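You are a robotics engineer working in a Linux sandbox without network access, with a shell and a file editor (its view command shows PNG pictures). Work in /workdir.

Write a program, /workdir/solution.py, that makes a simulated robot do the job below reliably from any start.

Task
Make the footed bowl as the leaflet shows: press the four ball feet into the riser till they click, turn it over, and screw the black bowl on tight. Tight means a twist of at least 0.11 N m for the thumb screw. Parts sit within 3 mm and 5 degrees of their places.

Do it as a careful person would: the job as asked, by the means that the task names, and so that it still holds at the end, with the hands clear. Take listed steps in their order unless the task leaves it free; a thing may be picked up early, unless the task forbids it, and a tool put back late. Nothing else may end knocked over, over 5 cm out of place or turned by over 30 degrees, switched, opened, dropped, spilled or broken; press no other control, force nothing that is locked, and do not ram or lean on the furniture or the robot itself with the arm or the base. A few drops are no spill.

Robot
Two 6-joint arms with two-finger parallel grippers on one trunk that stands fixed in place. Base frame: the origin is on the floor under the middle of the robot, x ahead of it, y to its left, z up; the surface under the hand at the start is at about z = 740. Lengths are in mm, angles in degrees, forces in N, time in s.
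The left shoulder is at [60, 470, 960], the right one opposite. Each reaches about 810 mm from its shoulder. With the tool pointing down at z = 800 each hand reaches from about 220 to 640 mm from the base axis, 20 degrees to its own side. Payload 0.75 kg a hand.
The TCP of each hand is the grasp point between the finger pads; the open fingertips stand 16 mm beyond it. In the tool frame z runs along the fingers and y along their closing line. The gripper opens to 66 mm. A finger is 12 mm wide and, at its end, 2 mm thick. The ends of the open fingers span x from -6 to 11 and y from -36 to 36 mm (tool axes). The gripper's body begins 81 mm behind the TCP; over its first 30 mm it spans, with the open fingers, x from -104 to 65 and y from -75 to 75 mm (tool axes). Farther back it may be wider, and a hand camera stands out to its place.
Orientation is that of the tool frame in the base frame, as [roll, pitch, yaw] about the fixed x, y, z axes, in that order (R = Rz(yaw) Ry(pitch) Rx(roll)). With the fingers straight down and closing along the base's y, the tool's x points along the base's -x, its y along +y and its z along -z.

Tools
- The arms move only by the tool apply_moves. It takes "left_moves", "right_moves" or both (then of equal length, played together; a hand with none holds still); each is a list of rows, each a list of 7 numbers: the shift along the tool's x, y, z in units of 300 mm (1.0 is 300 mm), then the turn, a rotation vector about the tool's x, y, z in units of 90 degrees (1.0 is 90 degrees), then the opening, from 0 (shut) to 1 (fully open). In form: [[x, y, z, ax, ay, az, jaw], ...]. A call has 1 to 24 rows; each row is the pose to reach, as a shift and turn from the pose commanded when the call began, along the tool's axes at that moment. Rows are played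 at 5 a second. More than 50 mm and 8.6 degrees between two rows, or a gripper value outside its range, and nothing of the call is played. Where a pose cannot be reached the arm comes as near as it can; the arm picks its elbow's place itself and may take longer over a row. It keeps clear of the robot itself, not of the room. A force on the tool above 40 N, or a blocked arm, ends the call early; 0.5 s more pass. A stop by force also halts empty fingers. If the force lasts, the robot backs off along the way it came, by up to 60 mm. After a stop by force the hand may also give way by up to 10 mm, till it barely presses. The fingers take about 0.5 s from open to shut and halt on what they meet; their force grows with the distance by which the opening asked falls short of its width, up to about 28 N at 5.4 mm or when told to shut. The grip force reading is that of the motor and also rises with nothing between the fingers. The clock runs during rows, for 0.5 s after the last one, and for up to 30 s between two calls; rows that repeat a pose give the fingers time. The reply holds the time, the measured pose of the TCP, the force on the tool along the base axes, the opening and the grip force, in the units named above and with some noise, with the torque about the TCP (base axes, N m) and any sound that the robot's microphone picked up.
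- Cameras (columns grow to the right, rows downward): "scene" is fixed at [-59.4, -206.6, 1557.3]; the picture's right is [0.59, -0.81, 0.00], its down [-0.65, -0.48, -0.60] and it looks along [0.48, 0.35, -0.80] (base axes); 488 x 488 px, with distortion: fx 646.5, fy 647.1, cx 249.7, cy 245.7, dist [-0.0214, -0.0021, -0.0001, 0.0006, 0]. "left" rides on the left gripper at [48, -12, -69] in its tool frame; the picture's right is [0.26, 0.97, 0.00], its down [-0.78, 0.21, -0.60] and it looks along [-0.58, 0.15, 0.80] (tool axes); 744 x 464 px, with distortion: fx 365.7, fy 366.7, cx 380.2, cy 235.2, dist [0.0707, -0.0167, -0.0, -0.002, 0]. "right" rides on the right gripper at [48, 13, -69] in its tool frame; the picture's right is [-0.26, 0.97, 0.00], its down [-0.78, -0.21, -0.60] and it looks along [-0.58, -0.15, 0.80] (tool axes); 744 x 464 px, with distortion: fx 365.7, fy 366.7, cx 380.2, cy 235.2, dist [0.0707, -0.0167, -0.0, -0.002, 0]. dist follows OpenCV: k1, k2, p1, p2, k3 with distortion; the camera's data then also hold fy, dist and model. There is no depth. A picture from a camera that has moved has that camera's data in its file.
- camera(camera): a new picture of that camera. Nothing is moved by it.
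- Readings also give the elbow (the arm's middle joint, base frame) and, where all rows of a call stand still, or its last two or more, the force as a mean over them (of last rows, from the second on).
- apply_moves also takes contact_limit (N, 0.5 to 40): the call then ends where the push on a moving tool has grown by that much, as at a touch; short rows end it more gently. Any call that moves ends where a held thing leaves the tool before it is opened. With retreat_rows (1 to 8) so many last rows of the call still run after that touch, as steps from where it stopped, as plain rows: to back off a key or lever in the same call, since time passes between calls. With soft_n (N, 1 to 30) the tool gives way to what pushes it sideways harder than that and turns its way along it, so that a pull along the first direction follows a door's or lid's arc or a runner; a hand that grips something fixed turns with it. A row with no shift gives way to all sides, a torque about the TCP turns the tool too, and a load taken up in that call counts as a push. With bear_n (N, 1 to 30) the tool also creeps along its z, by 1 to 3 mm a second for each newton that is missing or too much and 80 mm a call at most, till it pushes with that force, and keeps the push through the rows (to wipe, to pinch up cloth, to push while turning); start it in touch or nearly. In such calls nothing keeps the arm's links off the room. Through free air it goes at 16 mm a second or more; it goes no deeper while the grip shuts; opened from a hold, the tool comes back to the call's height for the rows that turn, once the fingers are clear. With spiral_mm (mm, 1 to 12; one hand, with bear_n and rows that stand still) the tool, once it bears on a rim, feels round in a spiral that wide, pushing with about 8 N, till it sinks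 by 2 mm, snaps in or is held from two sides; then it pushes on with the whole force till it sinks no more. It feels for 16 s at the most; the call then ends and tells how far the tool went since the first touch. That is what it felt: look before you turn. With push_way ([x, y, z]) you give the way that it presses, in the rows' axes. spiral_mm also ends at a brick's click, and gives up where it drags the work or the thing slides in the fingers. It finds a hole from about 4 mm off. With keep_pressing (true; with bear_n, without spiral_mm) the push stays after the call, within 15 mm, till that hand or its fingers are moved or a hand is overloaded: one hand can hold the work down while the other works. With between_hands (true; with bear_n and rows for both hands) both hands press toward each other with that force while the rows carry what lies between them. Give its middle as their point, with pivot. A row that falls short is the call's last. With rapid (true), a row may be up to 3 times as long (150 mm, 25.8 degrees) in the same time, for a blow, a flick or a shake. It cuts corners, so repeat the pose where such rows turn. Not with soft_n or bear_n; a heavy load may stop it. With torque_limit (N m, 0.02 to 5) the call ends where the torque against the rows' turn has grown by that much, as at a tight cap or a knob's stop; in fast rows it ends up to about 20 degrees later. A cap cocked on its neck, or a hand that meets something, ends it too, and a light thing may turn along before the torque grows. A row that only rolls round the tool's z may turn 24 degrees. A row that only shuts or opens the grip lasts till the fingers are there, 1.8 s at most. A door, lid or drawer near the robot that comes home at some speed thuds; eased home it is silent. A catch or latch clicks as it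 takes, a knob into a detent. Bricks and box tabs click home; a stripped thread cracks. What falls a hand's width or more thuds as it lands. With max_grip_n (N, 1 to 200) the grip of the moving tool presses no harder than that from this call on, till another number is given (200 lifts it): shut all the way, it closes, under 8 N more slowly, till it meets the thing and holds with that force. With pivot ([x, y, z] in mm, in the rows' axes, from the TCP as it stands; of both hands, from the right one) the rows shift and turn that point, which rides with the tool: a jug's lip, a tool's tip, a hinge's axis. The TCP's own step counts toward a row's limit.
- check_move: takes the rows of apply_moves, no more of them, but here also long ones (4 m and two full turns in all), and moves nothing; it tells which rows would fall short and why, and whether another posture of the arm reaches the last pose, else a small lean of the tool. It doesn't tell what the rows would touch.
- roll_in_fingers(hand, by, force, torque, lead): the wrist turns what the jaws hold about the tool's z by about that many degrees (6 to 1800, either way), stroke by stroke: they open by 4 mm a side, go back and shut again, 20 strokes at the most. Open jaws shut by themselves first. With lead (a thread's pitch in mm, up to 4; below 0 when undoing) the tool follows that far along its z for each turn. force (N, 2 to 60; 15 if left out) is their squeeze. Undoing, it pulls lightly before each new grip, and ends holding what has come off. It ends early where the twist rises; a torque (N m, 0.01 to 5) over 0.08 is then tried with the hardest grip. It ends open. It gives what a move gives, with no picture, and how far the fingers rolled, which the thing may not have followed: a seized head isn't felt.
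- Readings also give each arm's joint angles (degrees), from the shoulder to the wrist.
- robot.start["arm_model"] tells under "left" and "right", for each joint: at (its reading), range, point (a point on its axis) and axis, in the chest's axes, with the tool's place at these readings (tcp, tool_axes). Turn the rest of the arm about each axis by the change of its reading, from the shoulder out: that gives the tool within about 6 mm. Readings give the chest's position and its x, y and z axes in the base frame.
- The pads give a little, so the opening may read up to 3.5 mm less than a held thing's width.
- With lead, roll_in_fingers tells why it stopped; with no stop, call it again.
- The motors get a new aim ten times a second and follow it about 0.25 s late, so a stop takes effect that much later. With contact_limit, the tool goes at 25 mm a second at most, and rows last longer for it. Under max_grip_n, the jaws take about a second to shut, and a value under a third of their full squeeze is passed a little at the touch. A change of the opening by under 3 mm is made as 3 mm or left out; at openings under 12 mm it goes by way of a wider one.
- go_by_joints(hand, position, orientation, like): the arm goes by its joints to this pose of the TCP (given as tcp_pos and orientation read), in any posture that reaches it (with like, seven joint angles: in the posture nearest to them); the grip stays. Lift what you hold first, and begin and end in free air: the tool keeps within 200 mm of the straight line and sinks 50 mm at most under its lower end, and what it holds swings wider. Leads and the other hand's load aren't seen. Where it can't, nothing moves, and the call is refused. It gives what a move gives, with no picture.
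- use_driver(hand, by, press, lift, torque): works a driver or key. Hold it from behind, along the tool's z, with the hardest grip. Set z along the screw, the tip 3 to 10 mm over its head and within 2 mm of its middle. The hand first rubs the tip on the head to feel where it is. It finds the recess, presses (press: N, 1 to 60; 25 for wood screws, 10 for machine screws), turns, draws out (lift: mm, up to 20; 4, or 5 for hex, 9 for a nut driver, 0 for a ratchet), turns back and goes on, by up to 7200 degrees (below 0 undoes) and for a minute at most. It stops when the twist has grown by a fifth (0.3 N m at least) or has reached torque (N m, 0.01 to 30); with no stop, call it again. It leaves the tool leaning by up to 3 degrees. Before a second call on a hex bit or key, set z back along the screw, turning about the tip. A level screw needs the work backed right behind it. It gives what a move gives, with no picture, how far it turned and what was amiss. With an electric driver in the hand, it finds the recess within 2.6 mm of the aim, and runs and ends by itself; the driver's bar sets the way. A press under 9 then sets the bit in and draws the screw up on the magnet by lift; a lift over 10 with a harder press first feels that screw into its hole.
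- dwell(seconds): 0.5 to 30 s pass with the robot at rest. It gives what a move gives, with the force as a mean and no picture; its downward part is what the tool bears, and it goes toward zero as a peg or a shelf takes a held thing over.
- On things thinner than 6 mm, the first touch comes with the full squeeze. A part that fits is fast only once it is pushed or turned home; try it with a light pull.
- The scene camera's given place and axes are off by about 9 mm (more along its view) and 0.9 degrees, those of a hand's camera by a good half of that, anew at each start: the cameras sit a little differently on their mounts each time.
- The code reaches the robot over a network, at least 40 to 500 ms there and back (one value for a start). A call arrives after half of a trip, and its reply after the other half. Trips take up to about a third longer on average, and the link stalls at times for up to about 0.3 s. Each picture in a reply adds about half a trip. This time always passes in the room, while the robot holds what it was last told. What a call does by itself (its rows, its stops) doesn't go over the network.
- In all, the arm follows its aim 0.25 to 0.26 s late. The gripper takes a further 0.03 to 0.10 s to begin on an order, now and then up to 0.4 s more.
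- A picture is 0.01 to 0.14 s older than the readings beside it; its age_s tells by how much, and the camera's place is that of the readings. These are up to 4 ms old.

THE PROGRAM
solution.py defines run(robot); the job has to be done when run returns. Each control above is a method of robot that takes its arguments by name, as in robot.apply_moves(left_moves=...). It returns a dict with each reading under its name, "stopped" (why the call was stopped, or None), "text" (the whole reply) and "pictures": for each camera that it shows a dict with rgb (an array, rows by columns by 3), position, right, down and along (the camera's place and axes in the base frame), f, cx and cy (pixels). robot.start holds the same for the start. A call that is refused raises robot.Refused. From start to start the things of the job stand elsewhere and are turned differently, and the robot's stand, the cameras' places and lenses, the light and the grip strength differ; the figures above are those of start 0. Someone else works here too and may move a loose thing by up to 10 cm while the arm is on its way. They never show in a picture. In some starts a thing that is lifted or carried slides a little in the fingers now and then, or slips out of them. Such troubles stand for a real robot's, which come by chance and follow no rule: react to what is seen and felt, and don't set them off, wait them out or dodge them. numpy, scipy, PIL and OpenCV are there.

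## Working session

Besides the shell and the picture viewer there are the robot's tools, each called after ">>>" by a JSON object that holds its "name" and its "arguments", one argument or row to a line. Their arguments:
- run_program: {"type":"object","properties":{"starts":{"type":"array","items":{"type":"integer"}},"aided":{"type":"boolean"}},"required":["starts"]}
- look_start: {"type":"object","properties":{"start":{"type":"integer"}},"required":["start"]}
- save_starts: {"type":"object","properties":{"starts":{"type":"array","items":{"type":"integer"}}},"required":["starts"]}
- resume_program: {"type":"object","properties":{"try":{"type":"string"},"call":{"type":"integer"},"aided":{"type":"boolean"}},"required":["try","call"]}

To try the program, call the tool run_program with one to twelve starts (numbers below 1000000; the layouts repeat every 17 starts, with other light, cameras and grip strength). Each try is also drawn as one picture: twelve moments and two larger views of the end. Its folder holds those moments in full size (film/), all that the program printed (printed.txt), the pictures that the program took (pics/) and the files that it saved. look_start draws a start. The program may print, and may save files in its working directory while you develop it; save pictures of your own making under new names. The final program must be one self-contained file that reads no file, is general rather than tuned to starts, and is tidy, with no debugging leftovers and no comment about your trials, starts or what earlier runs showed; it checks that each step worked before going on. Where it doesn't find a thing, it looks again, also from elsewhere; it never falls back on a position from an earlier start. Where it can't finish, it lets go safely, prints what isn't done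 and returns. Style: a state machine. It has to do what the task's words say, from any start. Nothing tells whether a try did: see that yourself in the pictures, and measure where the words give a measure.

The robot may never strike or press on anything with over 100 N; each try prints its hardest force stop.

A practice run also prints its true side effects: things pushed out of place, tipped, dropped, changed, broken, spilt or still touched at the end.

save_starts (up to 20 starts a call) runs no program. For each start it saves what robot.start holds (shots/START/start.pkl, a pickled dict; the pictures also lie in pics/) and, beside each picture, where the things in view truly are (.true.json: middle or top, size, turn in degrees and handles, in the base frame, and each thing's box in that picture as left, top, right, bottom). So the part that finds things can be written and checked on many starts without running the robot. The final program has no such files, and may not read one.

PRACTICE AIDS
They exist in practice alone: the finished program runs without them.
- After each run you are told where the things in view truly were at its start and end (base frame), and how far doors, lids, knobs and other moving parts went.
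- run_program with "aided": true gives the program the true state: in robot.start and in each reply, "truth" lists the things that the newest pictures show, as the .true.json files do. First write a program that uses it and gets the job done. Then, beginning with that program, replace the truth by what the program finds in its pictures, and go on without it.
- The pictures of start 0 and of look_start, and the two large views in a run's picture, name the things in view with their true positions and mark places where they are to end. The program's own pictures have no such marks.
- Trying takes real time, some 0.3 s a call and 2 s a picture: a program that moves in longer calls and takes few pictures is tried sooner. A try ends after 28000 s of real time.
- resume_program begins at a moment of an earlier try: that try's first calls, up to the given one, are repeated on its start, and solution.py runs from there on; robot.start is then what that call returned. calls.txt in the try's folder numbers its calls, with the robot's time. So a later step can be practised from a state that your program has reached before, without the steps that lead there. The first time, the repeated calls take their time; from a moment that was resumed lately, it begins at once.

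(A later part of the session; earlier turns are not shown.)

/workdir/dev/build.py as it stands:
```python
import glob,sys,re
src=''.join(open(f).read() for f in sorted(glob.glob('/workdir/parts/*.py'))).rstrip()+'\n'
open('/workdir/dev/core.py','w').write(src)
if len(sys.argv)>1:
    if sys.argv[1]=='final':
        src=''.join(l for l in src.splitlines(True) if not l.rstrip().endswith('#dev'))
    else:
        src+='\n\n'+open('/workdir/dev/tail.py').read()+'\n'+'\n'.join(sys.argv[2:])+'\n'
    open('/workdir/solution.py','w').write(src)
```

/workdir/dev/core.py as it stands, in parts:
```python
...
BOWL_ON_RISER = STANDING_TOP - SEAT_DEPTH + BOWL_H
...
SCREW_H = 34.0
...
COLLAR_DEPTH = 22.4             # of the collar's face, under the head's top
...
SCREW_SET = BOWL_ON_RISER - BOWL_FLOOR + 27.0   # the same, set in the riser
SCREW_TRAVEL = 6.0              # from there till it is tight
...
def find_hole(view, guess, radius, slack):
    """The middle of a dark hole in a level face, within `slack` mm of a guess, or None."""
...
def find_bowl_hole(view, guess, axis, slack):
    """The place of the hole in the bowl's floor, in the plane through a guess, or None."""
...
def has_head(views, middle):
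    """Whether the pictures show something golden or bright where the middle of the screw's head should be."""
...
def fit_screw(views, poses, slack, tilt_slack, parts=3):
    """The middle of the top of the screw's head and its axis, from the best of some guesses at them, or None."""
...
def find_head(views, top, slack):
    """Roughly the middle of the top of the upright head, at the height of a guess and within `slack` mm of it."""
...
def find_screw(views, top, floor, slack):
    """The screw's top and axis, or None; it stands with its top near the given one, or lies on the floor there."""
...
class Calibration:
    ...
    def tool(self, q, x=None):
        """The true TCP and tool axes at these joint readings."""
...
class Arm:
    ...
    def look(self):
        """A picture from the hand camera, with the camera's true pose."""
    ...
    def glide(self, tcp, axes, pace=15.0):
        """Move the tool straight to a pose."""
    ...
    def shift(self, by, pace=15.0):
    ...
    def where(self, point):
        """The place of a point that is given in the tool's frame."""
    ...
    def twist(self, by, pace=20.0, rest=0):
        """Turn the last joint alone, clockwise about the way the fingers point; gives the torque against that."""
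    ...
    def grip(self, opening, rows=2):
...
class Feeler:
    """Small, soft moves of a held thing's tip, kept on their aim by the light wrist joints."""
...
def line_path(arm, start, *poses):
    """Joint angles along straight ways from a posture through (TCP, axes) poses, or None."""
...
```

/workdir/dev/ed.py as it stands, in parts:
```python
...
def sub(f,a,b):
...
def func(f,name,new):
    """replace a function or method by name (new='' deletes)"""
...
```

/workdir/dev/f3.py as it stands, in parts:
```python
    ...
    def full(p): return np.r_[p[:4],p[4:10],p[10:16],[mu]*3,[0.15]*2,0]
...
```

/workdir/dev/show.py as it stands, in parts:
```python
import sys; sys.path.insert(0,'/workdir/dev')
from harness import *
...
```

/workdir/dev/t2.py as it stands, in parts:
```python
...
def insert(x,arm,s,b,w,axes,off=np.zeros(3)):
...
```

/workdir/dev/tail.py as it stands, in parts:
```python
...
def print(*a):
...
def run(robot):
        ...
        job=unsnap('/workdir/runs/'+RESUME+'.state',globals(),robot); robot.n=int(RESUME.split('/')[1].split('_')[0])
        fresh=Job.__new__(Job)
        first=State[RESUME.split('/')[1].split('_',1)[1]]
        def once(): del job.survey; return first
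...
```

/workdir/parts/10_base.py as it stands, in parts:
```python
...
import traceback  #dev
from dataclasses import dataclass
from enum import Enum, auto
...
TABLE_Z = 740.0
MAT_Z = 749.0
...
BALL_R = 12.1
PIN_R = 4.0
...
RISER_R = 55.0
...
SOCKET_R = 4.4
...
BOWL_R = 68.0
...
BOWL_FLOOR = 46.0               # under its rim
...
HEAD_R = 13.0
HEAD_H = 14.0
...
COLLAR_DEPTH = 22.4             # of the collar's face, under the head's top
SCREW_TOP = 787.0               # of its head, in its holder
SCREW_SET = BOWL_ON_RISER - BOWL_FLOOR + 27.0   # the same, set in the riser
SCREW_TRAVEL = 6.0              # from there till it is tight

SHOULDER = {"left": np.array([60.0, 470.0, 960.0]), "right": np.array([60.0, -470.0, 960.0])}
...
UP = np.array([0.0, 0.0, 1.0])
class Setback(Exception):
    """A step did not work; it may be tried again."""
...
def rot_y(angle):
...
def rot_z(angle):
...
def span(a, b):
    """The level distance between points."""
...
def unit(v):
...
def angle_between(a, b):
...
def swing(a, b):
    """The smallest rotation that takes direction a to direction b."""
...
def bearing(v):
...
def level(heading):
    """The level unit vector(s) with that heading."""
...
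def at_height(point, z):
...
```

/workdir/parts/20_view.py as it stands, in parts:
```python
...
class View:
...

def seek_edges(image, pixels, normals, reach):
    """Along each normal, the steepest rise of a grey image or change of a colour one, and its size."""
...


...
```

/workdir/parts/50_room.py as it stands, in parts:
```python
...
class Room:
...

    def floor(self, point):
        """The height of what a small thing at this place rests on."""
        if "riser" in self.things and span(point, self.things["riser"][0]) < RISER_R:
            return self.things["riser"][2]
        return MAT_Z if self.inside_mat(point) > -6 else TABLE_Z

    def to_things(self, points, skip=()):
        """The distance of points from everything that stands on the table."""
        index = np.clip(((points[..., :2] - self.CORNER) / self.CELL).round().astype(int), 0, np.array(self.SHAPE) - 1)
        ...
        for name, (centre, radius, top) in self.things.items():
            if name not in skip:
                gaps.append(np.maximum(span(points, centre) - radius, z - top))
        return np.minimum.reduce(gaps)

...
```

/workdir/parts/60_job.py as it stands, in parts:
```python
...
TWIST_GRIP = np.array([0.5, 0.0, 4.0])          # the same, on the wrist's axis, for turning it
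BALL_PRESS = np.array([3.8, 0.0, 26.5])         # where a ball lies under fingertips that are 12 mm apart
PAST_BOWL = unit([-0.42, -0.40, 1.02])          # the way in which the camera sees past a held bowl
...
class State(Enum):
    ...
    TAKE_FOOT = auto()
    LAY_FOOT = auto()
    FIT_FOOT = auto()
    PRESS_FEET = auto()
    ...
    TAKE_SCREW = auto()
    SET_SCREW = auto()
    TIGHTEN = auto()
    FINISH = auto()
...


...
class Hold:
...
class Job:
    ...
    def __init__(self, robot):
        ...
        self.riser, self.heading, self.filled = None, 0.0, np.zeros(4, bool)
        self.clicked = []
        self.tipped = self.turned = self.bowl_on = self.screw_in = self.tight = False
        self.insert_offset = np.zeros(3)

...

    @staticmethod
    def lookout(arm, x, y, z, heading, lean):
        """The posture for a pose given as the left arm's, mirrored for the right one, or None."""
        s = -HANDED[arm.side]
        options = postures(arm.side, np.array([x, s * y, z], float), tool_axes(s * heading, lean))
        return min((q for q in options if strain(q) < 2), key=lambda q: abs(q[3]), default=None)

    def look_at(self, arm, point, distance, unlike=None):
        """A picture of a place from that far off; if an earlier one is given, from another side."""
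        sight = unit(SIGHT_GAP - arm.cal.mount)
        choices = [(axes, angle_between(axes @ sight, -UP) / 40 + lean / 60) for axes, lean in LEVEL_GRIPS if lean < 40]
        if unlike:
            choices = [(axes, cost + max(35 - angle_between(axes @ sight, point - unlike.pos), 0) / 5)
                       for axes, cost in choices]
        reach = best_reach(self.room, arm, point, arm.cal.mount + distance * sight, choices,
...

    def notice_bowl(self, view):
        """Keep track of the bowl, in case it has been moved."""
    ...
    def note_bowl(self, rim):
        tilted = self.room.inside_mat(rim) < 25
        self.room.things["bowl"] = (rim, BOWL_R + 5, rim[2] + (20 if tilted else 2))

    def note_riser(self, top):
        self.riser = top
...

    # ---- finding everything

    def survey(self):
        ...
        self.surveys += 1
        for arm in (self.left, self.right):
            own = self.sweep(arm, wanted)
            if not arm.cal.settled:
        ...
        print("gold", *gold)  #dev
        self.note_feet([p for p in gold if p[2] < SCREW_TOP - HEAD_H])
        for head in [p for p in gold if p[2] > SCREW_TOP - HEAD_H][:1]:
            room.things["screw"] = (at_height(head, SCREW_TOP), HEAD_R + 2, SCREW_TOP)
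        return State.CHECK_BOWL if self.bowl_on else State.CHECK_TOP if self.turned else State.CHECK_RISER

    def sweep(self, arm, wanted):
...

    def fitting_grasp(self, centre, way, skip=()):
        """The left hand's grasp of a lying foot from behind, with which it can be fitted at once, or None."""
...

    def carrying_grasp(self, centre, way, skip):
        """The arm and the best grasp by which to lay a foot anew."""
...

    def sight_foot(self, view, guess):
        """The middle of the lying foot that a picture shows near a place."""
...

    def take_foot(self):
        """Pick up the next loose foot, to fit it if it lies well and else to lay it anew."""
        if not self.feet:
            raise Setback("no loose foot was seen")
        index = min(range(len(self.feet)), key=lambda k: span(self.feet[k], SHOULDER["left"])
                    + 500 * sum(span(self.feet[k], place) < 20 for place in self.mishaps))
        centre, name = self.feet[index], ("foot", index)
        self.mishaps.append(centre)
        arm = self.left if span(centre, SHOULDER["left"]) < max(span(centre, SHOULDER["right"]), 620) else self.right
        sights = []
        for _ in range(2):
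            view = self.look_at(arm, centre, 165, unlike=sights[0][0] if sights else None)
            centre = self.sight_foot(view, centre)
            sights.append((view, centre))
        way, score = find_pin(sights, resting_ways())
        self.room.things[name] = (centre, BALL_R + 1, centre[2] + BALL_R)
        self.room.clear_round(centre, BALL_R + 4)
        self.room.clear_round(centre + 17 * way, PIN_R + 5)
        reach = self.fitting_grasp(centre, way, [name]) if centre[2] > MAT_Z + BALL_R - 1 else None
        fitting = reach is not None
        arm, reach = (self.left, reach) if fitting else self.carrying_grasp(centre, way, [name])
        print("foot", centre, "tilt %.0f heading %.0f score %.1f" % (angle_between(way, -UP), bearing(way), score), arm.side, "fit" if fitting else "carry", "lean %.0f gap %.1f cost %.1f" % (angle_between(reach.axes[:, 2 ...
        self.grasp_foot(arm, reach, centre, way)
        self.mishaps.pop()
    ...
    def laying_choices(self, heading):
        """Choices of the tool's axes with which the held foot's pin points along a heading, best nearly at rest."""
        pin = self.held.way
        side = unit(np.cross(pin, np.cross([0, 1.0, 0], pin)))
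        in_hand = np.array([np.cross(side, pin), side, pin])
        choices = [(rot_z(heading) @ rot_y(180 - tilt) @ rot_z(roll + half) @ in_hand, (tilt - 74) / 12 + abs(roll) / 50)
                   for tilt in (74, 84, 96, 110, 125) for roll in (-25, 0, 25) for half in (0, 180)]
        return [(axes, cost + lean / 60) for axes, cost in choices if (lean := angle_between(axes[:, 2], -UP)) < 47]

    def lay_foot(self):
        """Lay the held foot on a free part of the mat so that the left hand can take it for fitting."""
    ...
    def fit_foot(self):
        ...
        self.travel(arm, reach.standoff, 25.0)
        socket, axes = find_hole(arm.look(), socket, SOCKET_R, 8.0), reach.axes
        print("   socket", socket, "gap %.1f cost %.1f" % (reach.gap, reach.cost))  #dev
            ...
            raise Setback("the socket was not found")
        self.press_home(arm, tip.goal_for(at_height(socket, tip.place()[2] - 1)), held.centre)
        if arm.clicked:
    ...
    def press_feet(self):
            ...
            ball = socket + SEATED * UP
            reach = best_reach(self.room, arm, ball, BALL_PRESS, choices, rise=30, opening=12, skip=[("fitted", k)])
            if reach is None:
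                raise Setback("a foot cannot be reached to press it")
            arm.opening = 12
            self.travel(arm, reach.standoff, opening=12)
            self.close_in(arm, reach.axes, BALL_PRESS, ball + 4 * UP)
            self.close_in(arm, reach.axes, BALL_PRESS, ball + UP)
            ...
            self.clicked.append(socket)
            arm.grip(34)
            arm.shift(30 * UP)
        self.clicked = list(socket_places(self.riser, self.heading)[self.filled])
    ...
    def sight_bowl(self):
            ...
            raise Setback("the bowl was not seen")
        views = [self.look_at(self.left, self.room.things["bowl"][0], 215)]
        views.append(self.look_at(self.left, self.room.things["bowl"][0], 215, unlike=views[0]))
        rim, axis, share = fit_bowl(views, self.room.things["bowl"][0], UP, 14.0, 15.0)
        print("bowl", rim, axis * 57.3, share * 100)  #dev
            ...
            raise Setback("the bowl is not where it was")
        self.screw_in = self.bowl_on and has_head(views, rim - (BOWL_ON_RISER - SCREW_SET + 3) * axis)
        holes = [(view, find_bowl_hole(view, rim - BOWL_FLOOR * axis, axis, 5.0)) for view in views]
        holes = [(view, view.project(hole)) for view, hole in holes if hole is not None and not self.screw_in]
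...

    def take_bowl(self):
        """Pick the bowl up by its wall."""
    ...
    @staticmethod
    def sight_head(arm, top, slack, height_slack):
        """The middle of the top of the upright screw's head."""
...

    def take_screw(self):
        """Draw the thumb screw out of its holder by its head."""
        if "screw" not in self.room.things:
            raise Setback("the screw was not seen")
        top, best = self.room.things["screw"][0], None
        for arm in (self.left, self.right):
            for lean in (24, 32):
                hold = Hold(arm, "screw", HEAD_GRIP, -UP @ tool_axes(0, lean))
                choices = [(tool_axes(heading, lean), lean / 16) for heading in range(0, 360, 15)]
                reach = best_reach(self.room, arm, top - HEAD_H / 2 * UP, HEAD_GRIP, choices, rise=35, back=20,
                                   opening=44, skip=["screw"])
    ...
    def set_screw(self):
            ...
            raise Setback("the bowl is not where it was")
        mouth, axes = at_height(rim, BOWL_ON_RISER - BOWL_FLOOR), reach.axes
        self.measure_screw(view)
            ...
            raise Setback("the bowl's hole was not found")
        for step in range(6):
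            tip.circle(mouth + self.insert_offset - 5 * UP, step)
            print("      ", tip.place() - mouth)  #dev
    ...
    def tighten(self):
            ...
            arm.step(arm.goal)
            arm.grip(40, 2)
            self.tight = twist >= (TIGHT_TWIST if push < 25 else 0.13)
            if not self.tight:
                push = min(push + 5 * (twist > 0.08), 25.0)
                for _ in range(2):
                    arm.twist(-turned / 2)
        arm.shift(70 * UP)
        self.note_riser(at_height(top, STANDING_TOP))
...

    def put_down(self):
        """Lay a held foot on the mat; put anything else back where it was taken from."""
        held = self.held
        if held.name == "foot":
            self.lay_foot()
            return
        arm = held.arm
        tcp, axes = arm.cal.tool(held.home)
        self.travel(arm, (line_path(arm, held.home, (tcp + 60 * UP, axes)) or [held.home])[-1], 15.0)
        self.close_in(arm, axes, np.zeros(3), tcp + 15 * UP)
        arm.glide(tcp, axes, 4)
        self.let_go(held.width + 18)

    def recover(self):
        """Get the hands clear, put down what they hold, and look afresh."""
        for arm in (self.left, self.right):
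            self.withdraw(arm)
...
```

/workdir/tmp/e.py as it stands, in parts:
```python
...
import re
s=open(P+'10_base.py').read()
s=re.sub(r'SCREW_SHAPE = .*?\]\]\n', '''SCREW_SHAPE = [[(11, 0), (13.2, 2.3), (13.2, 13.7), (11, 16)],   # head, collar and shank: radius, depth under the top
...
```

```bash
cd /workdir; cat > tmp/e2.py <<'E'
import sys; sys.path.insert(0,'/workdir/dev')
from ed import *
J='60_job.py'; R='50_room.py'; T='30_things.py'; V='20_view.py'; B='10_base.py'
# ---- base
sub(B,'SCREW_TOP = 787.0               # of its head, in its holder\n','SCREW_TOP = 787.0               # of its head, in its holder\nHOLDER_HOLE_R = 3.3\n')
sub(V,'def seek_edges(','''def meet(sights):
    """The point nearest to the lines of sight of (view, point) pairs."""
    sideways = [np.eye(3) - np.outer(*[unit(point - view.pos)] * 2) for view, point in sights]
    return np.linalg.solve(sum(sideways), sum(m @ view.pos for m, (view, _) in zip(sideways, sights)))


def seek_edges(''')
# ---- room
func(R,'hides','''
    def to_bowl(self, points):
        """The distance of points from the bowl's wall; for points under the table, as seen from above."""
        if "bowl" not in self.things:
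            return np.full(points.shape[:-1], np.inf)
        rim, radius, top = self.things["bowl"]
        out, z = span(points, rim), points[..., 2]
        wall = np.abs(np.hypot(out, 1.2 * np.maximum(2 * rim[2] - top - z, 0)) - radius + 6) - 6
        return np.where(z < TABLE_Z, out - radius, np.maximum(wall, z - top))

    def hides(self, eye, point):
        """Whether the leaflet or the bowl stands between an eye and a thing's middle."""
        line = np.linspace(eye, point + 15 * unit(eye - point), 50)
        return min(self.to_leaflet(line).min(), self.to_bowl(line).min() - 3) < 0
''')
func(R,'floor','''
    def floor(self, point):
        """The height of what a small thing at this place rests on."""
        for name, reach, depth in (("bowl", 45, BOWL_FLOOR), ("riser", RISER_R, 0)):
            if name in self.things and span(point, self.things[name][0]) < reach:
                return self.things[name][0][2] - depth
        return MAT_Z if self.inside_mat(point) > -6 else TABLE_Z
''')
sub(R,'''            if name not in skip:
                gaps.append(np.maximum(span(points, centre) - radius, z - top))
''','''            if name not in skip:
                gaps.append(self.to_bowl(points) if name == "bowl" else np.maximum(span(points, centre) - radius, z - top))
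''')
# ---- job
sub(J,'BALL_PRESS = np.array([3.8, 0.0, 26.5])         # where a ball lies under fingertips that are 12 mm apart','BALL_PRESS = np.array([3.8, 0.0, 28.1])         # where a ball lies under the shut fingertips')
sub(J,'    LAY_FOOT = auto()\n','    LAY_DOWN = auto()\n')
sub(J,'    SET_SCREW = auto()\n','    STAND_SCREW = auto()\n    SET_SCREW = auto()\n')
sub(J,'self.clicked = []\n        self.tipped','self.clicked, self.holder = [], None\n        self.tipped')
sub(J,'''        choices = [(axes, angle_between(axes @ sight, -UP) / 40 + lean / 60) for axes, lean in LEVEL_GRIPS if lean < 40]
''','''        choices = [(axes, angle_between(axes @ sight, -UP) / 40 + lean / 60
                    + 8 * self.room.hides(point - distance * axes @ sight, point))
                   for axes, lean in LEVEL_GRIPS if lean < 40]
''')
sub(J,'''    def notice_bowl(self, view):''','''    def look_twice(self, place, distance, arm=None):
        """Two pictures of a place from different sides."""
        arm = arm or self.arm_for(place)
        first = self.look_at(arm, place, distance)
        return [first, self.look_at(arm, place, distance, unlike=first)]

    def arm_for(self, place):
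        return self.left if span(place, SHOULDER["left"]) < max(span(place, SHOULDER["right"]), 620) else self.right

    def notice_bowl(self, view):''')
sub(J,'''        self.room.things["bowl"] = (rim, BOWL_R + 5, rim[2] + (20 if tilted else 2))
''','''        self.room.things["bowl"] = (rim, BOWL_R + 5, rim[2] + (20 if tilted else 2))
        self.room.clear_round(rim, BOWL_R + 10)
''')
sub(J,'''    # ---- finding everything
''','''    def note_screw(self, middle):
        self.room.things["screw"] = (middle, HEAD_R + 2, middle[2] + (HEAD_H / 2 if middle[2] > 775 else HEAD_R))

    # ---- finding everything
''')
sub(J,'''        self.note_feet([p for p in gold if p[2] < SCREW_TOP - HEAD_H])
        for head in [p for p in gold if p[2] > SCREW_TOP - HEAD_H][:1]:
            room.things["screw"] = (at_height(head, SCREW_TOP), HEAD_R + 2, SCREW_TOP)
        return State.CHECK_BOWL if self.bowl_on else State.CHECK_TOP if self.turned else State.CHECK_RISER
''','''        self.sort_gold(gold)
        return State.CHECK_BOWL if self.bowl_on else State.CHECK_TOP if self.turned else State.CHECK_RISER

    def sort_gold(self, gold):
        """Tell the loose feet from the screw, which is where it was or else is found by a close look."""
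        def feet():
            return [p for p in gold if "screw" not in self.room.things or span(p, self.room.things["screw"][0]) > 25]

        self.note_feet(feet())
        if len(self.feet) == len(gold) and not self.screw_in:
            for place in sorted(gold, key=lambda p: -p[2]):
                if self.sight_screw(place):
                    break
            self.note_feet(feet())
''')
func(J,'fitting_grasp','''
    def fitter(self, name):
        """The arm that puts a foot into its socket, or the screw into its holder."""
        return self.left if name == "foot" else self.arm_for(self.holder)

    def fitting_grasp(self, name, centre, way, skip=()):
        """The grasp of a lying thing from behind with which it can be put in at once, or None."""
        tilt = angle_between(way, -UP)
        choices = [(tool_axes(bearing(way), lean, 180), (tilt - lean - 45) / 8)
                   for lean in range(12, 41, 2) if 38 < tilt - lean < 57]
        reach = best_reach(self.room, self.fitter(name), centre, BALL_GRIP, choices, back=55, opening=40, skip=skip)
        return reach if reach and reach.gap > 2 and reach.cost < 5 else None
''')
func(J,'carrying_grasp','''
    def carrying_grasp(self, name, centre, way, skip):
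        """The arm and the best grasp by which to lay a thing anew."""
        choices = [(axes, lean / 40 + 3 * (way @ axes[:, 1]) ** 2 + max(angle_between(way, axes[:, 2]) - 125, 0) / 8)
                   for axes, lean in LEVEL_GRIPS if abs(way @ axes[:, 1]) < (0.65 if name == "foot" else 0.2)]
        options = [(arm, best_reach(self.room, arm, centre, BALL_GRIP, choices, back=55, opening=40, skip=skip))
                   for arm in (self.left, self.right)]
        options = [(arm, reach) for arm, reach in options if reach]
        if not options:
            raise Setback("a %s lies where no hand can take it" % name)
        return min(options, key=lambda o: o[1].cost + 0.7 * (o[0] is not self.fitter(name)))

    def pick_up(self, name, key, centre, way, sight):
        """Lift a lying foot or screw, sighting it anew on the way in; true if it is held so that it can be put in."""
        self.room.clear_round(centre, BALL_R + 4)
        self.room.clear_round(centre + 17 * way, PIN_R + 8)
        reach = self.fitting_grasp(name, centre, way, [key]) if centre[2] > MAT_Z + BALL_R - 1 else None
        fitting = reach is not None
        arm, reach = (self.fitter(name), reach) if fitting else self.carrying_grasp(name, centre, way, [key])
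        print(name, centre, "tilt %.0f heading %.0f" % (angle_between(way, -UP), bearing(way)), arm.side, "fit" if fitting else "carry", "lean %.0f gap %.1f cost %.1f" % (angle_between(reach.axes[:, 2], -UP), reach.gap, reach.cost))  #dev
        arm.opening = 40
        self.travel(arm, reach.standoff, opening=40)
        centre = sight(arm.look(), centre)
        arm.glide(centre - reach.axes @ (BALL_GRIP + [0, 0, 18]), reach.axes, 12)
        centre = sight(arm.look(), centre)
        self.close_in(arm, reach.axes, BALL_GRIP, centre)
        self.grasp(Hold(arm, name, BALL_GRIP, way @ arm.pose()[1]), 20, 27.5)
        view = arm.look()
        with suppress(Setback):
            self.held.centre = (sight(view, centre) - view.tool[0]) @ view.tool[1]
        print("   held at", self.held.centre, arm.width)  #dev
        arm.shift(50 * UP)
        return fitting
''')
func(J,'sight_foot','''
    @staticmethod
    def sight_foot(view, guess):
        """The middle of the foot that a picture shows near a place, at that place's height."""
        spots = [view.on_level(pixel, guess[2]) for pixel, _ in gold_spots(view)]
        centre = fit_ball(view, min([p for p in spots if span(p, guess) < 18] or [guess], key=lambda p: span(p, guess)))
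        if centre is None:
            raise Setback("a foot is not where it was")
        return view.on_level(view.project(centre), guess[2])
''')
func(J,'take_foot','''
    def take_foot(self):
        """Pick up the next loose foot, to fit it if it lies well and else to lay it anew."""
        if not self.feet:
            raise Setback("no loose foot was seen")
        index = min(range(len(self.feet)), key=lambda k: span(self.feet[k], SHOULDER["left"])
                    + 500 * sum(span(self.feet[k], place) < 20 for place in self.mishaps))
        guess = self.feet[index]
        self.mishaps.append(guess)
        sights = [(view, self.sight_foot(view, guess)) for view in self.look_twice(guess, 165)]
        centre = meet(sights)
        raised = centre[2] - BALL_R - self.room.floor(centre)
        print("   raised %.1f" % raised)  #dev
        if abs(raised) > 13:
            raise Setback("a golden thing is no foot")
        centre[2] -= raised * (abs(raised) < 3)
        way, _ = find_pin([(view, view.on_level(view.project(p), centre[2])) for view, p in sights], resting_ways())
        self.room.things["foot", index] = (centre, BALL_R + 1, centre[2] + BALL_R)
        fitting = self.pick_up("foot", ("foot", index), centre, way, self.sight_foot)
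        self.mishaps.pop()
        self.note_feet(self.feet[:index] + self.feet[index + 1:])
        return State.FIT_FOOT if fitting and self.measure_pin(self.held.arm.look()) else State.LAY_DOWN
''')
func(J,'grasp_foot','')
sub(J,'''"""Choices of the tool's axes with which the held foot's pin points along a heading, best nearly at rest."""''','''"""Choices of the tool's axes with which the held thing points along a heading, best nearly at rest."""''')
sub(J,'''        pin = self.held.way
''','''        pin, rest = self.held.way, 74 if self.held.name == "foot" else 88
''')
sub(J,'''(tilt - 74) / 12 + abs(roll) / 50)
                   for tilt in (74, 84, 96, 110, 125) for''','''(tilt - rest) / 12 + abs(roll) / 50)
                   for tilt in rest + np.array([0, 10, 22, 36, 50]) for''')
func(J,'lay_foot','''
    def lay_down(self):
        """Lay the held foot or screw on a free part of the mat, if possible so that it can be taken for putting in."""
        room, held = self.room, self.held
        arm, here, shoulder = held.arm, held.arm.where(held.centre), SHOULDER[self.fitter(held.name).side]
        spots = room.cells[::12, ::12].reshape(-1, 3) + (BALL_R if held.name == "foot" else HEAD_R) * UP
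        spots = spots[(room.inside_mat(spots) > 25) & (room.to_things(spots - 25 * UP) > 42) & room.within_work(spots)]
        costs = (span(spots, here) / 300 + np.maximum(span(spots, shoulder) - 530, 0) / 40
                 + np.maximum(span(spots, SHOULDER[arm.side]) - 560, 0) / 50
                 + sum(1.0 * (span(spots, place) < 40) for place in self.laid))
        best = None
        for cost, spot in sorted(zip(costs, spots), key=lambda o: o[0])[:40]:
            if best and cost > best[0] - 1:
                break
            headings = np.arange(0, 360, 15)
            grasps = [self.fitting_grasp(held.name, spot, rot_z(heading) @ rot_y(100) @ UP) for heading in headings]
            prices = np.array([grasp.cost / 3 if grasp else 6.0 for grasp in grasps])
            choices = [(axes, extra + price) for heading, price in zip(headings, ndimage.maximum_filter1d(prices, 3, mode="wrap"))
                       for axes, extra in self.laying_choices(heading)]
            reach = best_reach(room, arm, spot, held.centre, choices, rise=45, opening=38)
            if reach and (not best or cost + reach.cost < best[0]):
                best = cost + reach.cost, spot, reach
        if best is None:
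            raise Setback("no free place to lay a %s down" % held.name)
        _, spot, reach = best
        print("   lay at", spot, "cost %.1f lean %.0f tilt %.0f heading %.0f" % (best[0], angle_between(reach.axes[:, 2], -UP), angle_between(reach.axes @ held.way, -UP), bearing(reach.axes @ held.way)))  #dev
        self.travel(arm, reach.standoff, 25.0)
        self.notice_bowl(arm.look())
        self.close_in(arm, reach.axes, held.centre, spot + 0.5 * UP)
        self.let_go(38)
        self.laid.append(spot)
        if held.name == "screw":
            self.note_screw(spot)
            return State.TAKE_SCREW
        self.note_feet(self.feet + [spot])
        return State.TAKE_FOOT
''')
s=open(P+J).read(); a=s.index('        socket, axes = find_hole(arm.look()'); b=s.index('        self.press_home(arm, tip.goal_for')
s=s[:a]+'''        socket = find_hole(arm.look(), socket, SOCKET_R, 8.0)
        print("   socket", socket, "gap %.1f cost %.1f" % (reach.gap, reach.cost))  #dev
        if socket is None:
            raise Setback("the socket is not where it was")
        arm.clicked = False
        tip, socket = self.feel_into(socket, reach.axes, 6.2, lambda view, guess: find_hole(view, guess, SOCKET_R, 8.0))
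'''+s[b:]
open(P+J,'w').write(s)
sub(J,'''    @staticmethod
    def press_home(''','''    def feel_into(self, mouth, axes, depth, locate):
        """Aim the held foot or screw at a hole by pictures and feel its tip in; gives the tip and the hole's place."""
        held = self.held
        arm = held.arm
        for attempt in range(8):
            arm.glide(mouth + 14.5 * UP - axes @ held.tip, axes, 6)
            view = arm.look()
            seen = locate(view, mouth)
            print("   hole", seen)  #dev
            mouth = mouth if seen is None else seen
            if held.name == "foot":
                self.measure_pin(view, pale=False)
            else:
                self.measure_screw(view)
            if abs(held.way[1]) > 0.3:
                raise Setback("the %s has turned in the fingers" % held.name)
            axes = swing(axes @ held.way, -UP) @ axes
            arm.glide(mouth + 9 * UP - axes @ held.tip, axes, 6)
            tip = Feeler(arm, axes, held.tip)
            if tip.feel_in(mouth + 0.6 * np.sqrt(attempt) * level(137.5 * attempt), depth):
                return tip, mouth
            arm.shift(10 * UP, 6)
        raise Setback("the %s did not find its hole" % held.name)

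    @staticmethod
    def press_home(''')
sub(J,'rise=30, opening=12, skip','rise=30, opening=0, skip')
sub(J,'''            arm.opening = 12
            self.travel(arm, reach.standoff, opening=12)
''','''            arm.opening = 0
            self.travel(arm, reach.standoff, opening=0)
''')
sub(J,'''            arm.grip(34)
            arm.shift(30 * UP)''','''            arm.shift(30 * UP)''')
sub(B,'from dataclasses import','from contextlib import suppress\nfrom dataclasses import')
E
python3 tmp/e2.py && python3 dev/build.py && python3 dev/show.py 3 0.6 030_start33:set_screw:0,1,2 030_start3:set_screw:0,1,2 030_start9:take_foot:0
```

```text
(no output)
```

View /workdir/tmp/a.png

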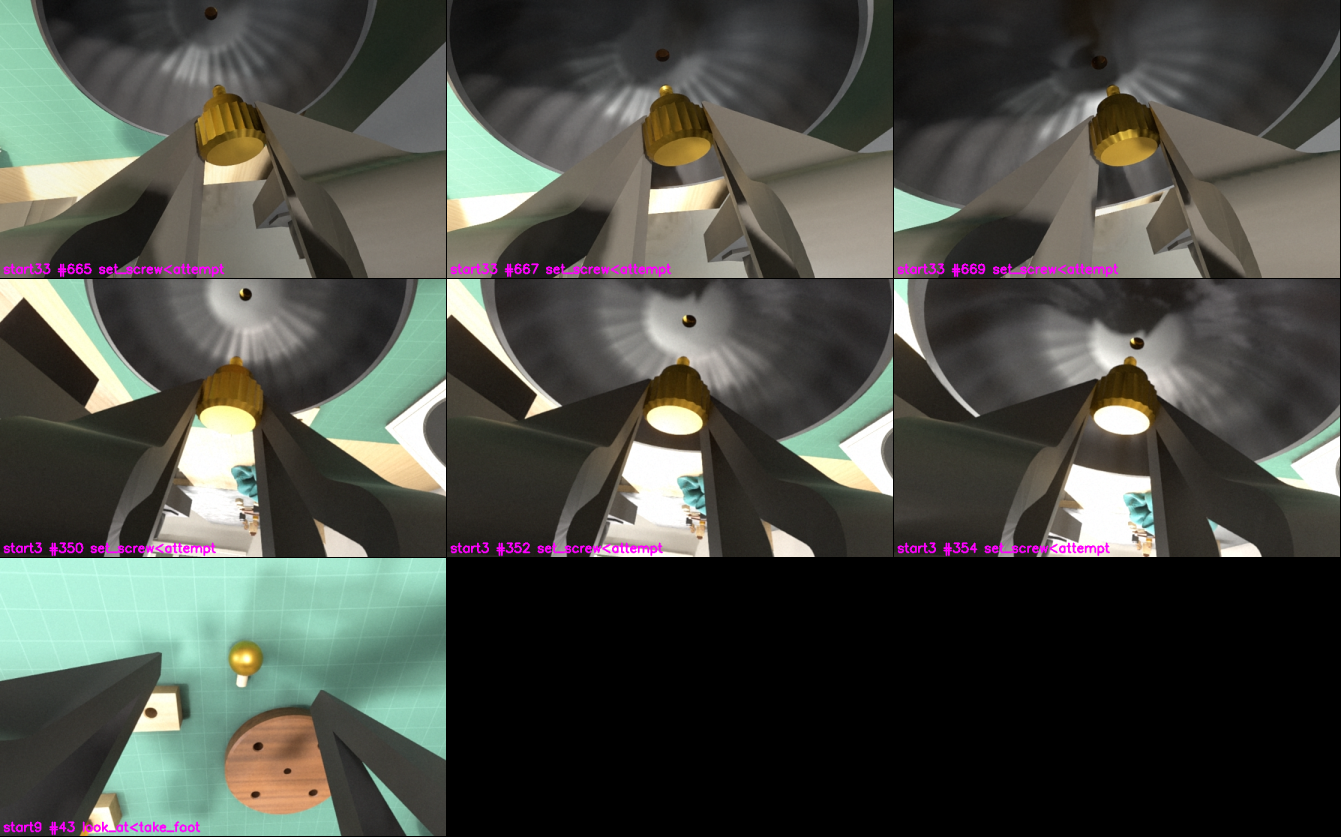

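```bash
cd /workdir; cat > tmp/e3.py <<'E'
import sys; sys.path.insert(0,'/workdir/dev')
from ed import *
J='60_job.py'
sub(J,'''        views = [self.look_at(self.left, self.room.things["bowl"][0], 215)]
        views.append(self.look_at(self.left, self.room.things["bowl"][0], 215, unlike=views[0]))
''','''        views = self.look_twice(self.room.things["bowl"][0], 215, self.left)
''')
sub(J,'''self.screw_in = self.bowl_on and has_head(views, rim - (BOWL_ON_RISER - SCREW_SET + 3) * axis)
''','''self.screw_in = self.bowl_on and "screw" not in self.room.things and self.screw_stands(views, rim, axis)
''')
sub(J,'''    def take_bowl(self):''','''    def screw_stands(self, views, rim, axis):
        """Whether the screw stands in the bowl's hole; if it lies in the bowl, its place is noted."""
        top = rim - (BOWL_ON_RISER - SCREW_SET + SCREW_TRAVEL / 2) * axis
        pose = find_screw(views, top, rim[2] - BOWL_FLOOR, 28.0)
        if pose and (abs(pose[1][2]) < 0.7 or span(pose[0], top) > 10):
            self.note_screw(pose[0] - HEAD_H / 2 * pose[1])
            return False
        return has_head(views, top - 2 * axis)

    def take_bowl(self):''')
func(J,'note_screw','''
    def note_screw(self, middle, height=HEAD_R):
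        self.room.things["screw"] = (middle, HEAD_R + 2, middle[2] + height)
''')
func(J,'sight_head','''
    def sight_screw(self, place):
        """The middle of the screw's head and the way it points, if it stands in its holder or lies near a place."""
        pose = find_screw(self.look_twice(place, 165), at_height(place, SCREW_TOP), self.room.floor(place), 20.0)
        print("   screw", pose, fit_screw.last)  #dev
        if pose is None:
            return None
        middle, way = pose[0] - HEAD_H / 2 * pose[1], -pose[1]
        if abs(way[2]) > 0.85 and abs(middle[2] + HEAD_H / 2 - SCREW_TOP) < 7:
            middle, way = at_height(middle, SCREW_TOP - HEAD_H / 2), -UP
            self.holder = at_height(middle, SCREW_TOP - COLLAR_DEPTH)
        self.note_screw(middle, HEAD_R if way[2] > -1 else HEAD_H / 2)
        return middle, way

    @staticmethod
    def sight_head(arm, top, slack, height_slack):
        """The middle of the top of the upright screw's head."""
        views = [arm.look()]
        pose = fit_screw(views, [(top, UP), (find_head(views, top, slack), UP)], np.array([4, 4, height_slack]), 0.1, 2)
        print("   head", pose and pose[0], fit_screw.last)  #dev
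        if pose is None:
            raise Setback("the screw is not where it was")
        return pose[0]
''')
s=open(P+J).read(); a=s.index('    def take_screw(self):'); b=s.index('        for arm in (self.left, self.right):\n            for lean in (24, 32):')
s=s[:a]+'''    def take_screw(self):
        """Draw the thumb screw out of its holder by its head; one that lies loose is first put back there."""
        seen = "screw" in self.room.things and self.sight_screw(self.room.things["screw"][0])
        if not seen or self.holder is None:
            self.room.things.pop("screw", None)
            raise Setback("the screw was not seen")
        if seen[1][2] > -1:
            return self.take_loose_screw(*seen)
        top, best = at_height(self.holder, SCREW_TOP), None
'''+s[b:]
open(P+J,'w').write(s)
func(J,'measure_screw','''
    def take_loose_screw(self, middle, way):
        way = unit(way * [1, 1, abs(way[2]) > 0.2])

        def sight(view, guess):
            pose = fit_screw([view], [(guess - HEAD_H / 2 * way, -way)], np.array([6.0, 6.0, 0.4]), 4.0)
            print("   loose", pose, fit_screw.last)  #dev
            if pose is None:
                raise Setback("the screw is not where it was")
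            return pose[0] - HEAD_H / 2 * pose[1]

        fitting = self.pick_up("screw", "screw", middle, way, sight)
        del self.room.things["screw"]
        self.measure_screw(self.held.arm.look())
        return State.STAND_SCREW if fitting else State.LAY_DOWN

    def measure_screw(self, view):
        """See how the screw sits in the hand; it may have slid or swung between the pads."""
        held = self.held
        tcp, axes = view.tool
        guesses = [(held.centre + [x, 0, z], held.way) for x in (0, -7, 7) for z in (0, -7, 7)]
        guesses += [(held.centre, rot_y(angle) @ held.way) for angle in (-18, 18)]
        pose = fit_screw([view], [(tcp + axes @ (centre - HEAD_H / 2 * way), -axes @ way) for centre, way in guesses], 4.0, 6.0)
        if pose:
            held.centre, held.way = (pose[0] - HEAD_H / 2 * pose[1] - tcp) @ axes, -pose[1] @ axes
        print("   in hand", held.centre, held.way * 57.3, held.tip, fit_screw.last)  #dev

    def stand_screw(self):
        """Stand the held screw in its holder."""
        held = self.held
        arm = held.arm
        reach = best_reach(self.room, arm, at_height(self.holder, SCREW_TOP - SCREW_H + 2), held.tip, held.upright(15),
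                           rise=35, back=30, opening=38)
        if reach is None:
            raise Setback("the screw cannot be brought to its holder")
        self.travel(arm, reach.standoff, 25.0)
        mouth = find_hole(arm.look(), self.holder, HOLDER_HOLE_R, 10.0)
        if mouth is None:
            raise Setback("the screw's holder is not where it was")
        _, mouth = self.feel_into(mouth, reach.axes, 7.0, lambda view, guess: find_hole(view, guess, HOLDER_HOLE_R, 4.0))
        self.let_go(38)
        self.note_screw(at_height(mouth, SCREW_TOP - HEAD_H / 2), HEAD_H / 2)
        return State.CHECK_BOWL
''')
s=open(P+J).read(); a=s.index('        mouth, axes = at_height(rim, BOWL_ON_RISER - BOWL_FLOOR), reach.axes'); b=s.index('        for step in range(6):\n            tip.circle')
s=s[:a]+'''        self.measure_screw(view)
        if angle_between(held.way, UP) > 38:
            return State.STAND_SCREW
        mouth, axes = at_height(rim, BOWL_ON_RISER - BOWL_FLOOR), swing(reach.axes @ held.way, -UP) @ reach.axes
        arm.glide(mouth + 26 * UP - axes @ held.tip, axes, 8)
        seen = find_bowl_hole(arm.look(), mouth, UP, 5.0)
        tip, mouth = self.feel_into(mouth if seen is None else seen, axes, 3.0,
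                                    lambda view, guess: find_bowl_hole(view, guess, UP, 2.5))
'''+s[b:]
open(P+J,'w').write(s)
sub(J,'''            arm.grip(40, 2)
            self.tight = twist >= (TIGHT_TWIST if push < 25 else 0.13)
            if not self.tight:
                push = min(push + 5 * (twist > 0.08), 25.0)
                for _ in range(2):
                    arm.twist(-turned / 2)
''','''            stiff = twist >= (TIGHT_TWIST if push < 25 else 0.13)
            self.tight = stiff and top[2] < max(SCREW_SET, heights[0]) - 2.6
            if stiff and not self.tight:        # stuck high up, so cross-threaded: turn it out again
                arm.twist(-turned)
                turned = 0.0
            arm.grip(40, 2)
            if not self.tight:
                push = min(push + 5 * (twist > 0.08), 25.0)
                for _ in range(2):
                    arm.twist(-turned / 2)
''')
func(J,'put_down','''
    def put_down(self):
        """Put the held bowl or screw back where it was taken from, or lay a foot or a screw held askew on the mat."""
        held = self.held
        if held.name == "bowl":
            arm = held.arm
            tcp, axes = arm.cal.tool(held.home)
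            self.travel(arm, (line_path(arm, held.home, (tcp + 60 * UP, axes)) or [held.home])[-1], 15.0)
            self.close_in(arm, axes, np.zeros(3), tcp + 15 * UP)
            arm.glide(tcp, axes, 4)
            self.let_go(held.width + 18)
        elif held.name == "screw" and angle_between(held.way, UP) < 57:
            self.stand_screw()
        else:
            self.lay_down()
''')
E
python3 tmp/e3.py && python3 dev/build.py && grep -n "lay_foot\|LAY_FOOT\|fit_head\|grasp_foot" parts/*; ls runs/030_start33/*.state runs/030_start14/*.state runs/030_start20/*.state | tr '\n' ' ' | sed 's/runs\/030_//g'; ls runs/030_start33 | grep -v state; sed -n 1,5p runs/030_start33/calls.txt
```

```text
start14/000_SURVEY.state start14/041_CHECK_RISER.state start14/044_TAKE_FOOT.state start14/058_LAY_FOOT.state start14/064_TAKE_FOOT.state start14/080_FIT_FOOT.state start14/105_CHECK_RISER.state start14/108_TAKE_FOOT.state start14/124_FIT_FOOT.state start14/144_CHECK_RISER.state start14/146_TAKE_FOOT.state start14/162_LAY_FOOT.state start14/169_TAKE_FOOT.state start14/185_FIT_FOOT.state start14/214_CHECK_RISER.state start14/217_TAKE_FOOT.state start14/233_LAY_FOOT.state start14/233_RECOVER.state start14/234_RECOVER.state start20/000_SURVEY.state start20/036_CHECK_RISER.state start20/039_TAKE_FOOT.state start20/053_FIT_FOOT.state start20/110_CHECK_RISER.state start20/112_TAKE_FOOT.state start20/127_LAY_FOOT.state start20/132_TAKE_FOOT.state start20/148_FIT_FOOT.state start20/187_CHECK_RISER.state start20/189_TAKE_FOOT.state start20/204_LAY_FOOT.state start20/210_TAKE_FOOT.state start20/227_FIT_FOOT.state start20/248_CHECK_RISER.state start20/250_TAKE_FOOT.state start20/265_LAY_FOOT.state start20/271_TAKE_FOOT.state start20/289_FIT_FOOT.state start20/312_CHECK_RISER.state start20/315_TURN_OVER.state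 start20/337_CHECK_TOP.state start20/339_TAKE_BOWL.state start20/349_SET_BOWL.state start20/370_CHECK_BOWL.state start20/375_TAKE_SCREW.state start20/387_SET_SCREW.state start20/427_TIGHTEN.state start20/449_FINISH.state start33/000_SURVEY.state start33/038_CHECK_RISER.state start33/041_TAKE_FOOT.state start33/056_LAY_FOOT.state start33/063_TAKE_FOOT.state start33/079_FIT_FOOT.state start33/1009_CHECK_BOWL.state start33/100_CHECK_RISER.state start33/1015_RECOVER.state start33/1015_SURVEY.state start33/1015_TAKE_SCREW.state start33/102_TAKE_FOOT.state start33/1037_CHECK_BOWL.state start33/1043_TAKE_SCREW.state start33/116_LAY_FOOT.state start33/117_RECOVER.state start33/120_SURVEY.state start33/145_CHECK_RISER.state start33/148_TAKE_FOOT.state start33/165_FIT_FOOT.state start33/255_CHECK_RISER.state start33/258_TAKE_FOOT.state start33/273_LAY_FOOT.state start33/279_TAKE_FOOT.state start33/296_FIT_FOOT.state start33/328_CHECK_RISER.state start33/331_PRESS_FEET.state start33/346_CHECK_RISER.state start33/348_TAKE_FOOT.state start33/364_LAY_FOOT.state start33/370_TAKE_FOOT.state start33/388_FIT_FOOT.state start33/424_CHECK_RISER.state start33/427_PRESS_FEET.state start33/443_RECOVER.state start33/446_SURVEY.state start33/471_CHECK_RISER.state start33/474_PRESS_FEET.state start33/501_CHECK_RISER.state start33/503_TAKE_FOOT.state start33/517_LAY_FOOT.state start33/523_TAKE_FOOT.state start33/538_LAY_FOOT.state start33/544_TAKE_FOOT.state start33/560_FIT_FOOT.state start33/588_CHECK_RISER.state start33/590_TURN_OVER.state start33/610_CHECK_TOP.state start33/612_TAKE_BOWL.state start33/625_SET_BOWL.state start33/644_CHECK_BOWL.state start33/649_TAKE_SCREW.state start33/663_SET_SCREW.state start33/745_RECOVER.state start33/753_SURVEY.state start33/775_CHECK_BOWL.state start33/781_TAKE_SCREW.state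 start33/795_SET_SCREW.state start33/837_TIGHTEN.state start33/844_RECOVER.state start33/844_SURVEY.state start33/865_CHECK_BOWL.state start33/871_RECOVER.state start33/871_SURVEY.state start33/871_TAKE_SCREW.state start33/896_CHECK_BOWL.state start33/902_RECOVER.state start33/902_SURVEY.state start33/902_TAKE_SCREW.state start33/923_CHECK_BOWL.state start33/929_RECOVER.state start33/929_SURVEY.state start33/929_TAKE_SCREW.state start33/951_CHECK_BOWL.state start33/957_RECOVER.state start33/957_SURVEY.state start33/957_TAKE_SCREW.state start33/982_CHECK_BOWL.state start33/988_RECOVER.state start33/988_SURVEY.state start33/988_TAKE_SCREW.state calls.txt
film
film.png
log.pkl
pics
printed.txt
solution.py
trace.txt
1 3.5 s apply_moves
2 5.4 s apply_moves
3 5.8 s camera
4 8.3 s apply_moves
5 8.7 s camera
```

```bash
cd /workdir; python3 - <<'E'
s=open('dev/tail.py').read()
s=s.replace("        fresh=Job.__new__(Job)\n","        if 'PATCH' in globals(): PATCH(job)\n")
open('dev/tail.py','w').write(s)
E
grep -m3 '   head' runs/030_start33/trace.txt; python3 dev/build.py dev 'RESUME="030_start33/865_CHECK_BOWL"' "def PATCH(job): job.holder=np.array([$(grep -m2 '   head' runs/030_start33/trace.txt | tail -1 | sed -E 's/.*\[ *([-0-9.]+) +([-0-9.]+) .*/\1,\2/'),764.6])"; tail -2 solution.py
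```

```text
   head [ 460.5 -136.7  785.4] 87.75510204081633
   head [ 460.5 -136.8  786.2] 81.0
   head [ 460.6 -136.9  785.5] 86.73469387755102
RESUME="030_start33/865_CHECK_BOWL"
def PATCH(job): job.holder=np.array([460.5,-136.8,764.6])
```

>>> {"name": "resume_program", "arguments": {
  "try": "030_start33",
  "call": 865,
  "aided": true
}}

```text
start 33: the program ran to its end; ended at 1697 s after 6 calls; force stops 0; side effects: none; picture: runs/031_start33/film.png
truly, at the start (base frame, mm): round riser middle [394.0, 35.0, 758.0], turned -88.0 degrees; black bowl middle [440.0, 271.0, 774.0], turned 105.0 degrees; ball foot middle [293.0, 212.0, 760.0], turned 21.0 degrees; ball foot middle [537.0, -35.0, 760.0], turned -32.0 degrees; ball foot middle [410.0, -127.0, 760.0], turned -72.0 degrees; thumb screw middle [450.0, -153.0, 770.0], turned -88.0 degrees; bowl project board middle [484.0, 38.0, 752.0], turned -88.0 degrees; bowl leaflet middle [657.0, 43.0, 882.0], turned -88.0 degrees; teal t-shirt middle [428.0, -489.0, 772.0], its own corners (two of the hem, then the upper outer ends) [[403.0, -516.0, 741.0], [413.0, -457.0, 741.0], [398.0, -398.0, 741.0], [472.0, -533.0, 741.0]], the middle of its top edge [443.0, -465.0, 801.0], 19% lying open
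truly, at the end (base frame, mm): round riser middle [295.0, 49.0, 781.0], turned 32.0 degrees; black bowl middle [294.0, 50.0, 812.0], turned 108.0 degrees; ball foot middle [258.0, 57.0, 766.0], turned -54.0 degrees; ball foot middle [303.0, 86.0, 766.0], turned -158.0 degrees; thumb screw middle [286.0, 61.0, 801.0], turned -32.0 degrees; teal t-shirt middle [428.0, -489.0, 772.0], its own corners (two of the hem, then the upper outer ends) [[403.0, -516.0, 741.0], [413.0, -457.0, 741.0], [398.0, -398.0, 741.0], [472.0, -533.0, 741.0]], the middle of its top edge [443.0, -465.0, 801.0], 19% lying open; bowl project board middle [484.0, 38.0, 752.0], turned -88.0 degrees; bowl leaflet middle [657.0, 44.0, 882.0], turned -88.0 degrees
 line 2569, in run
    try: EXPERIMENT(job) if 'EXPERIMENT' in globals() else job.run()
                                                           ~~~~~~~^^
  File "solution.py", line 2520, in run
    state = self.attempt(getattr(self, state.name.lower())) or State.RECOVER
            ~~~~~~~~~~~~^^^^^^^^^^^^^^^^^^^^^^^^^^^^^^^^^^^
  File "solution.py", line 2508, in attempt
    return step()
  File "solution.py", line 2279, in take_screw
    seen = "screw" in self.room.things and self.sight_screw(self.room.things["screw"][0])
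                                           ~~~~~~~~~~~~~~~~^^^^^^^^^^^^^^^^^^^^^^^^^^^^^^
TypeError: Job.sight_screw() missing 1 required positional argument: 'place'
```

```bash
cd /workdir; python3 - <<'E'
import sys; sys.path.insert(0,'/workdir/dev')
from ed import *
sub('60_job.py','    @staticmethod\n    def sight_screw','    def sight_screw')
E
grep -n -A1 staticmethod parts/60_job.py | grep def; python3 dev/build.py dev 'RESUME="030_start33/865_CHECK_BOWL"' "def PATCH(job): job.holder=np.array([460.5,-136.8,764.6])"
```

```text
116-    def lookout(arm, x, y, z, heading, lean):
378-    def sight_foot(view, guess):
541-    def press_home(arm, goal, point):
576-    def ball_poses(place, heading, keys):
835-    def sight_head(arm, top, slack, height_slack):
965-    def stroke(arm, idle):
```

>>> {"name": "resume_program", "arguments": {
  "try": "030_start33",
  "call": 865,
  "aided": true
}}

```text
start 33: the program ran to its end; ended at 2329 s after 336 calls; force stops 0; side effects: none; picture: runs/032_start33/film.png
truly, at the start (base frame, mm): round riser middle [394.0, 35.0, 758.0], turned -88.0 degrees; black bowl middle [440.0, 271.0, 774.0], turned 105.0 degrees; ball foot middle [293.0, 212.0, 760.0], turned 21.0 degrees; ball foot middle [537.0, -35.0, 760.0], turned -32.0 degrees; ball foot middle [410.0, -127.0, 760.0], turned -72.0 degrees; thumb screw middle [450.0, -153.0, 770.0], turned -88.0 degrees; bowl project board middle [484.0, 38.0, 752.0], turned -88.0 degrees; bowl leaflet middle [657.0, 43.0, 882.0], turned -88.0 degrees; teal t-shirt middle [428.0, -489.0, 772.0], its own corners (two of the hem, then the upper outer ends) [[403.0, -516.0, 741.0], [413.0, -457.0, 741.0], [398.0, -398.0, 741.0], [472.0, -533.0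, 741.0]], the middle of its top edge [443.0, -465.0, 801.0], 19% lying open
truly, at the end (base frame, mm): round riser middle [288.0, 65.0, 781.0], turned -15.0 degrees; black bowl middle [288.0, 65.0, 812.0], turned 61.0 degrees; ball foot middle [269.0, 98.0, 766.0], turned -101.0 degrees; thumb screw middle [288.0, 65.0, 796.0], turned 147.0 degrees; teal t-shirt middle [428.0, -489.0, 772.0], its own corners (two of the hem, then the upper outer ends) [[403.0, -516.0, 741.0], [413.0, -457.0, 741.0], [398.0, -398.0, 741.0], [472.0, -533.0, 741.0]], the middle of its top edge [443.0, -465.0, 801.0], 19% lying open
Setback in take_screw: stopped in row 7 (right hand): the held thing left the tool; the commanded pose is now the measured one
Done: the footed bowl is made.
```

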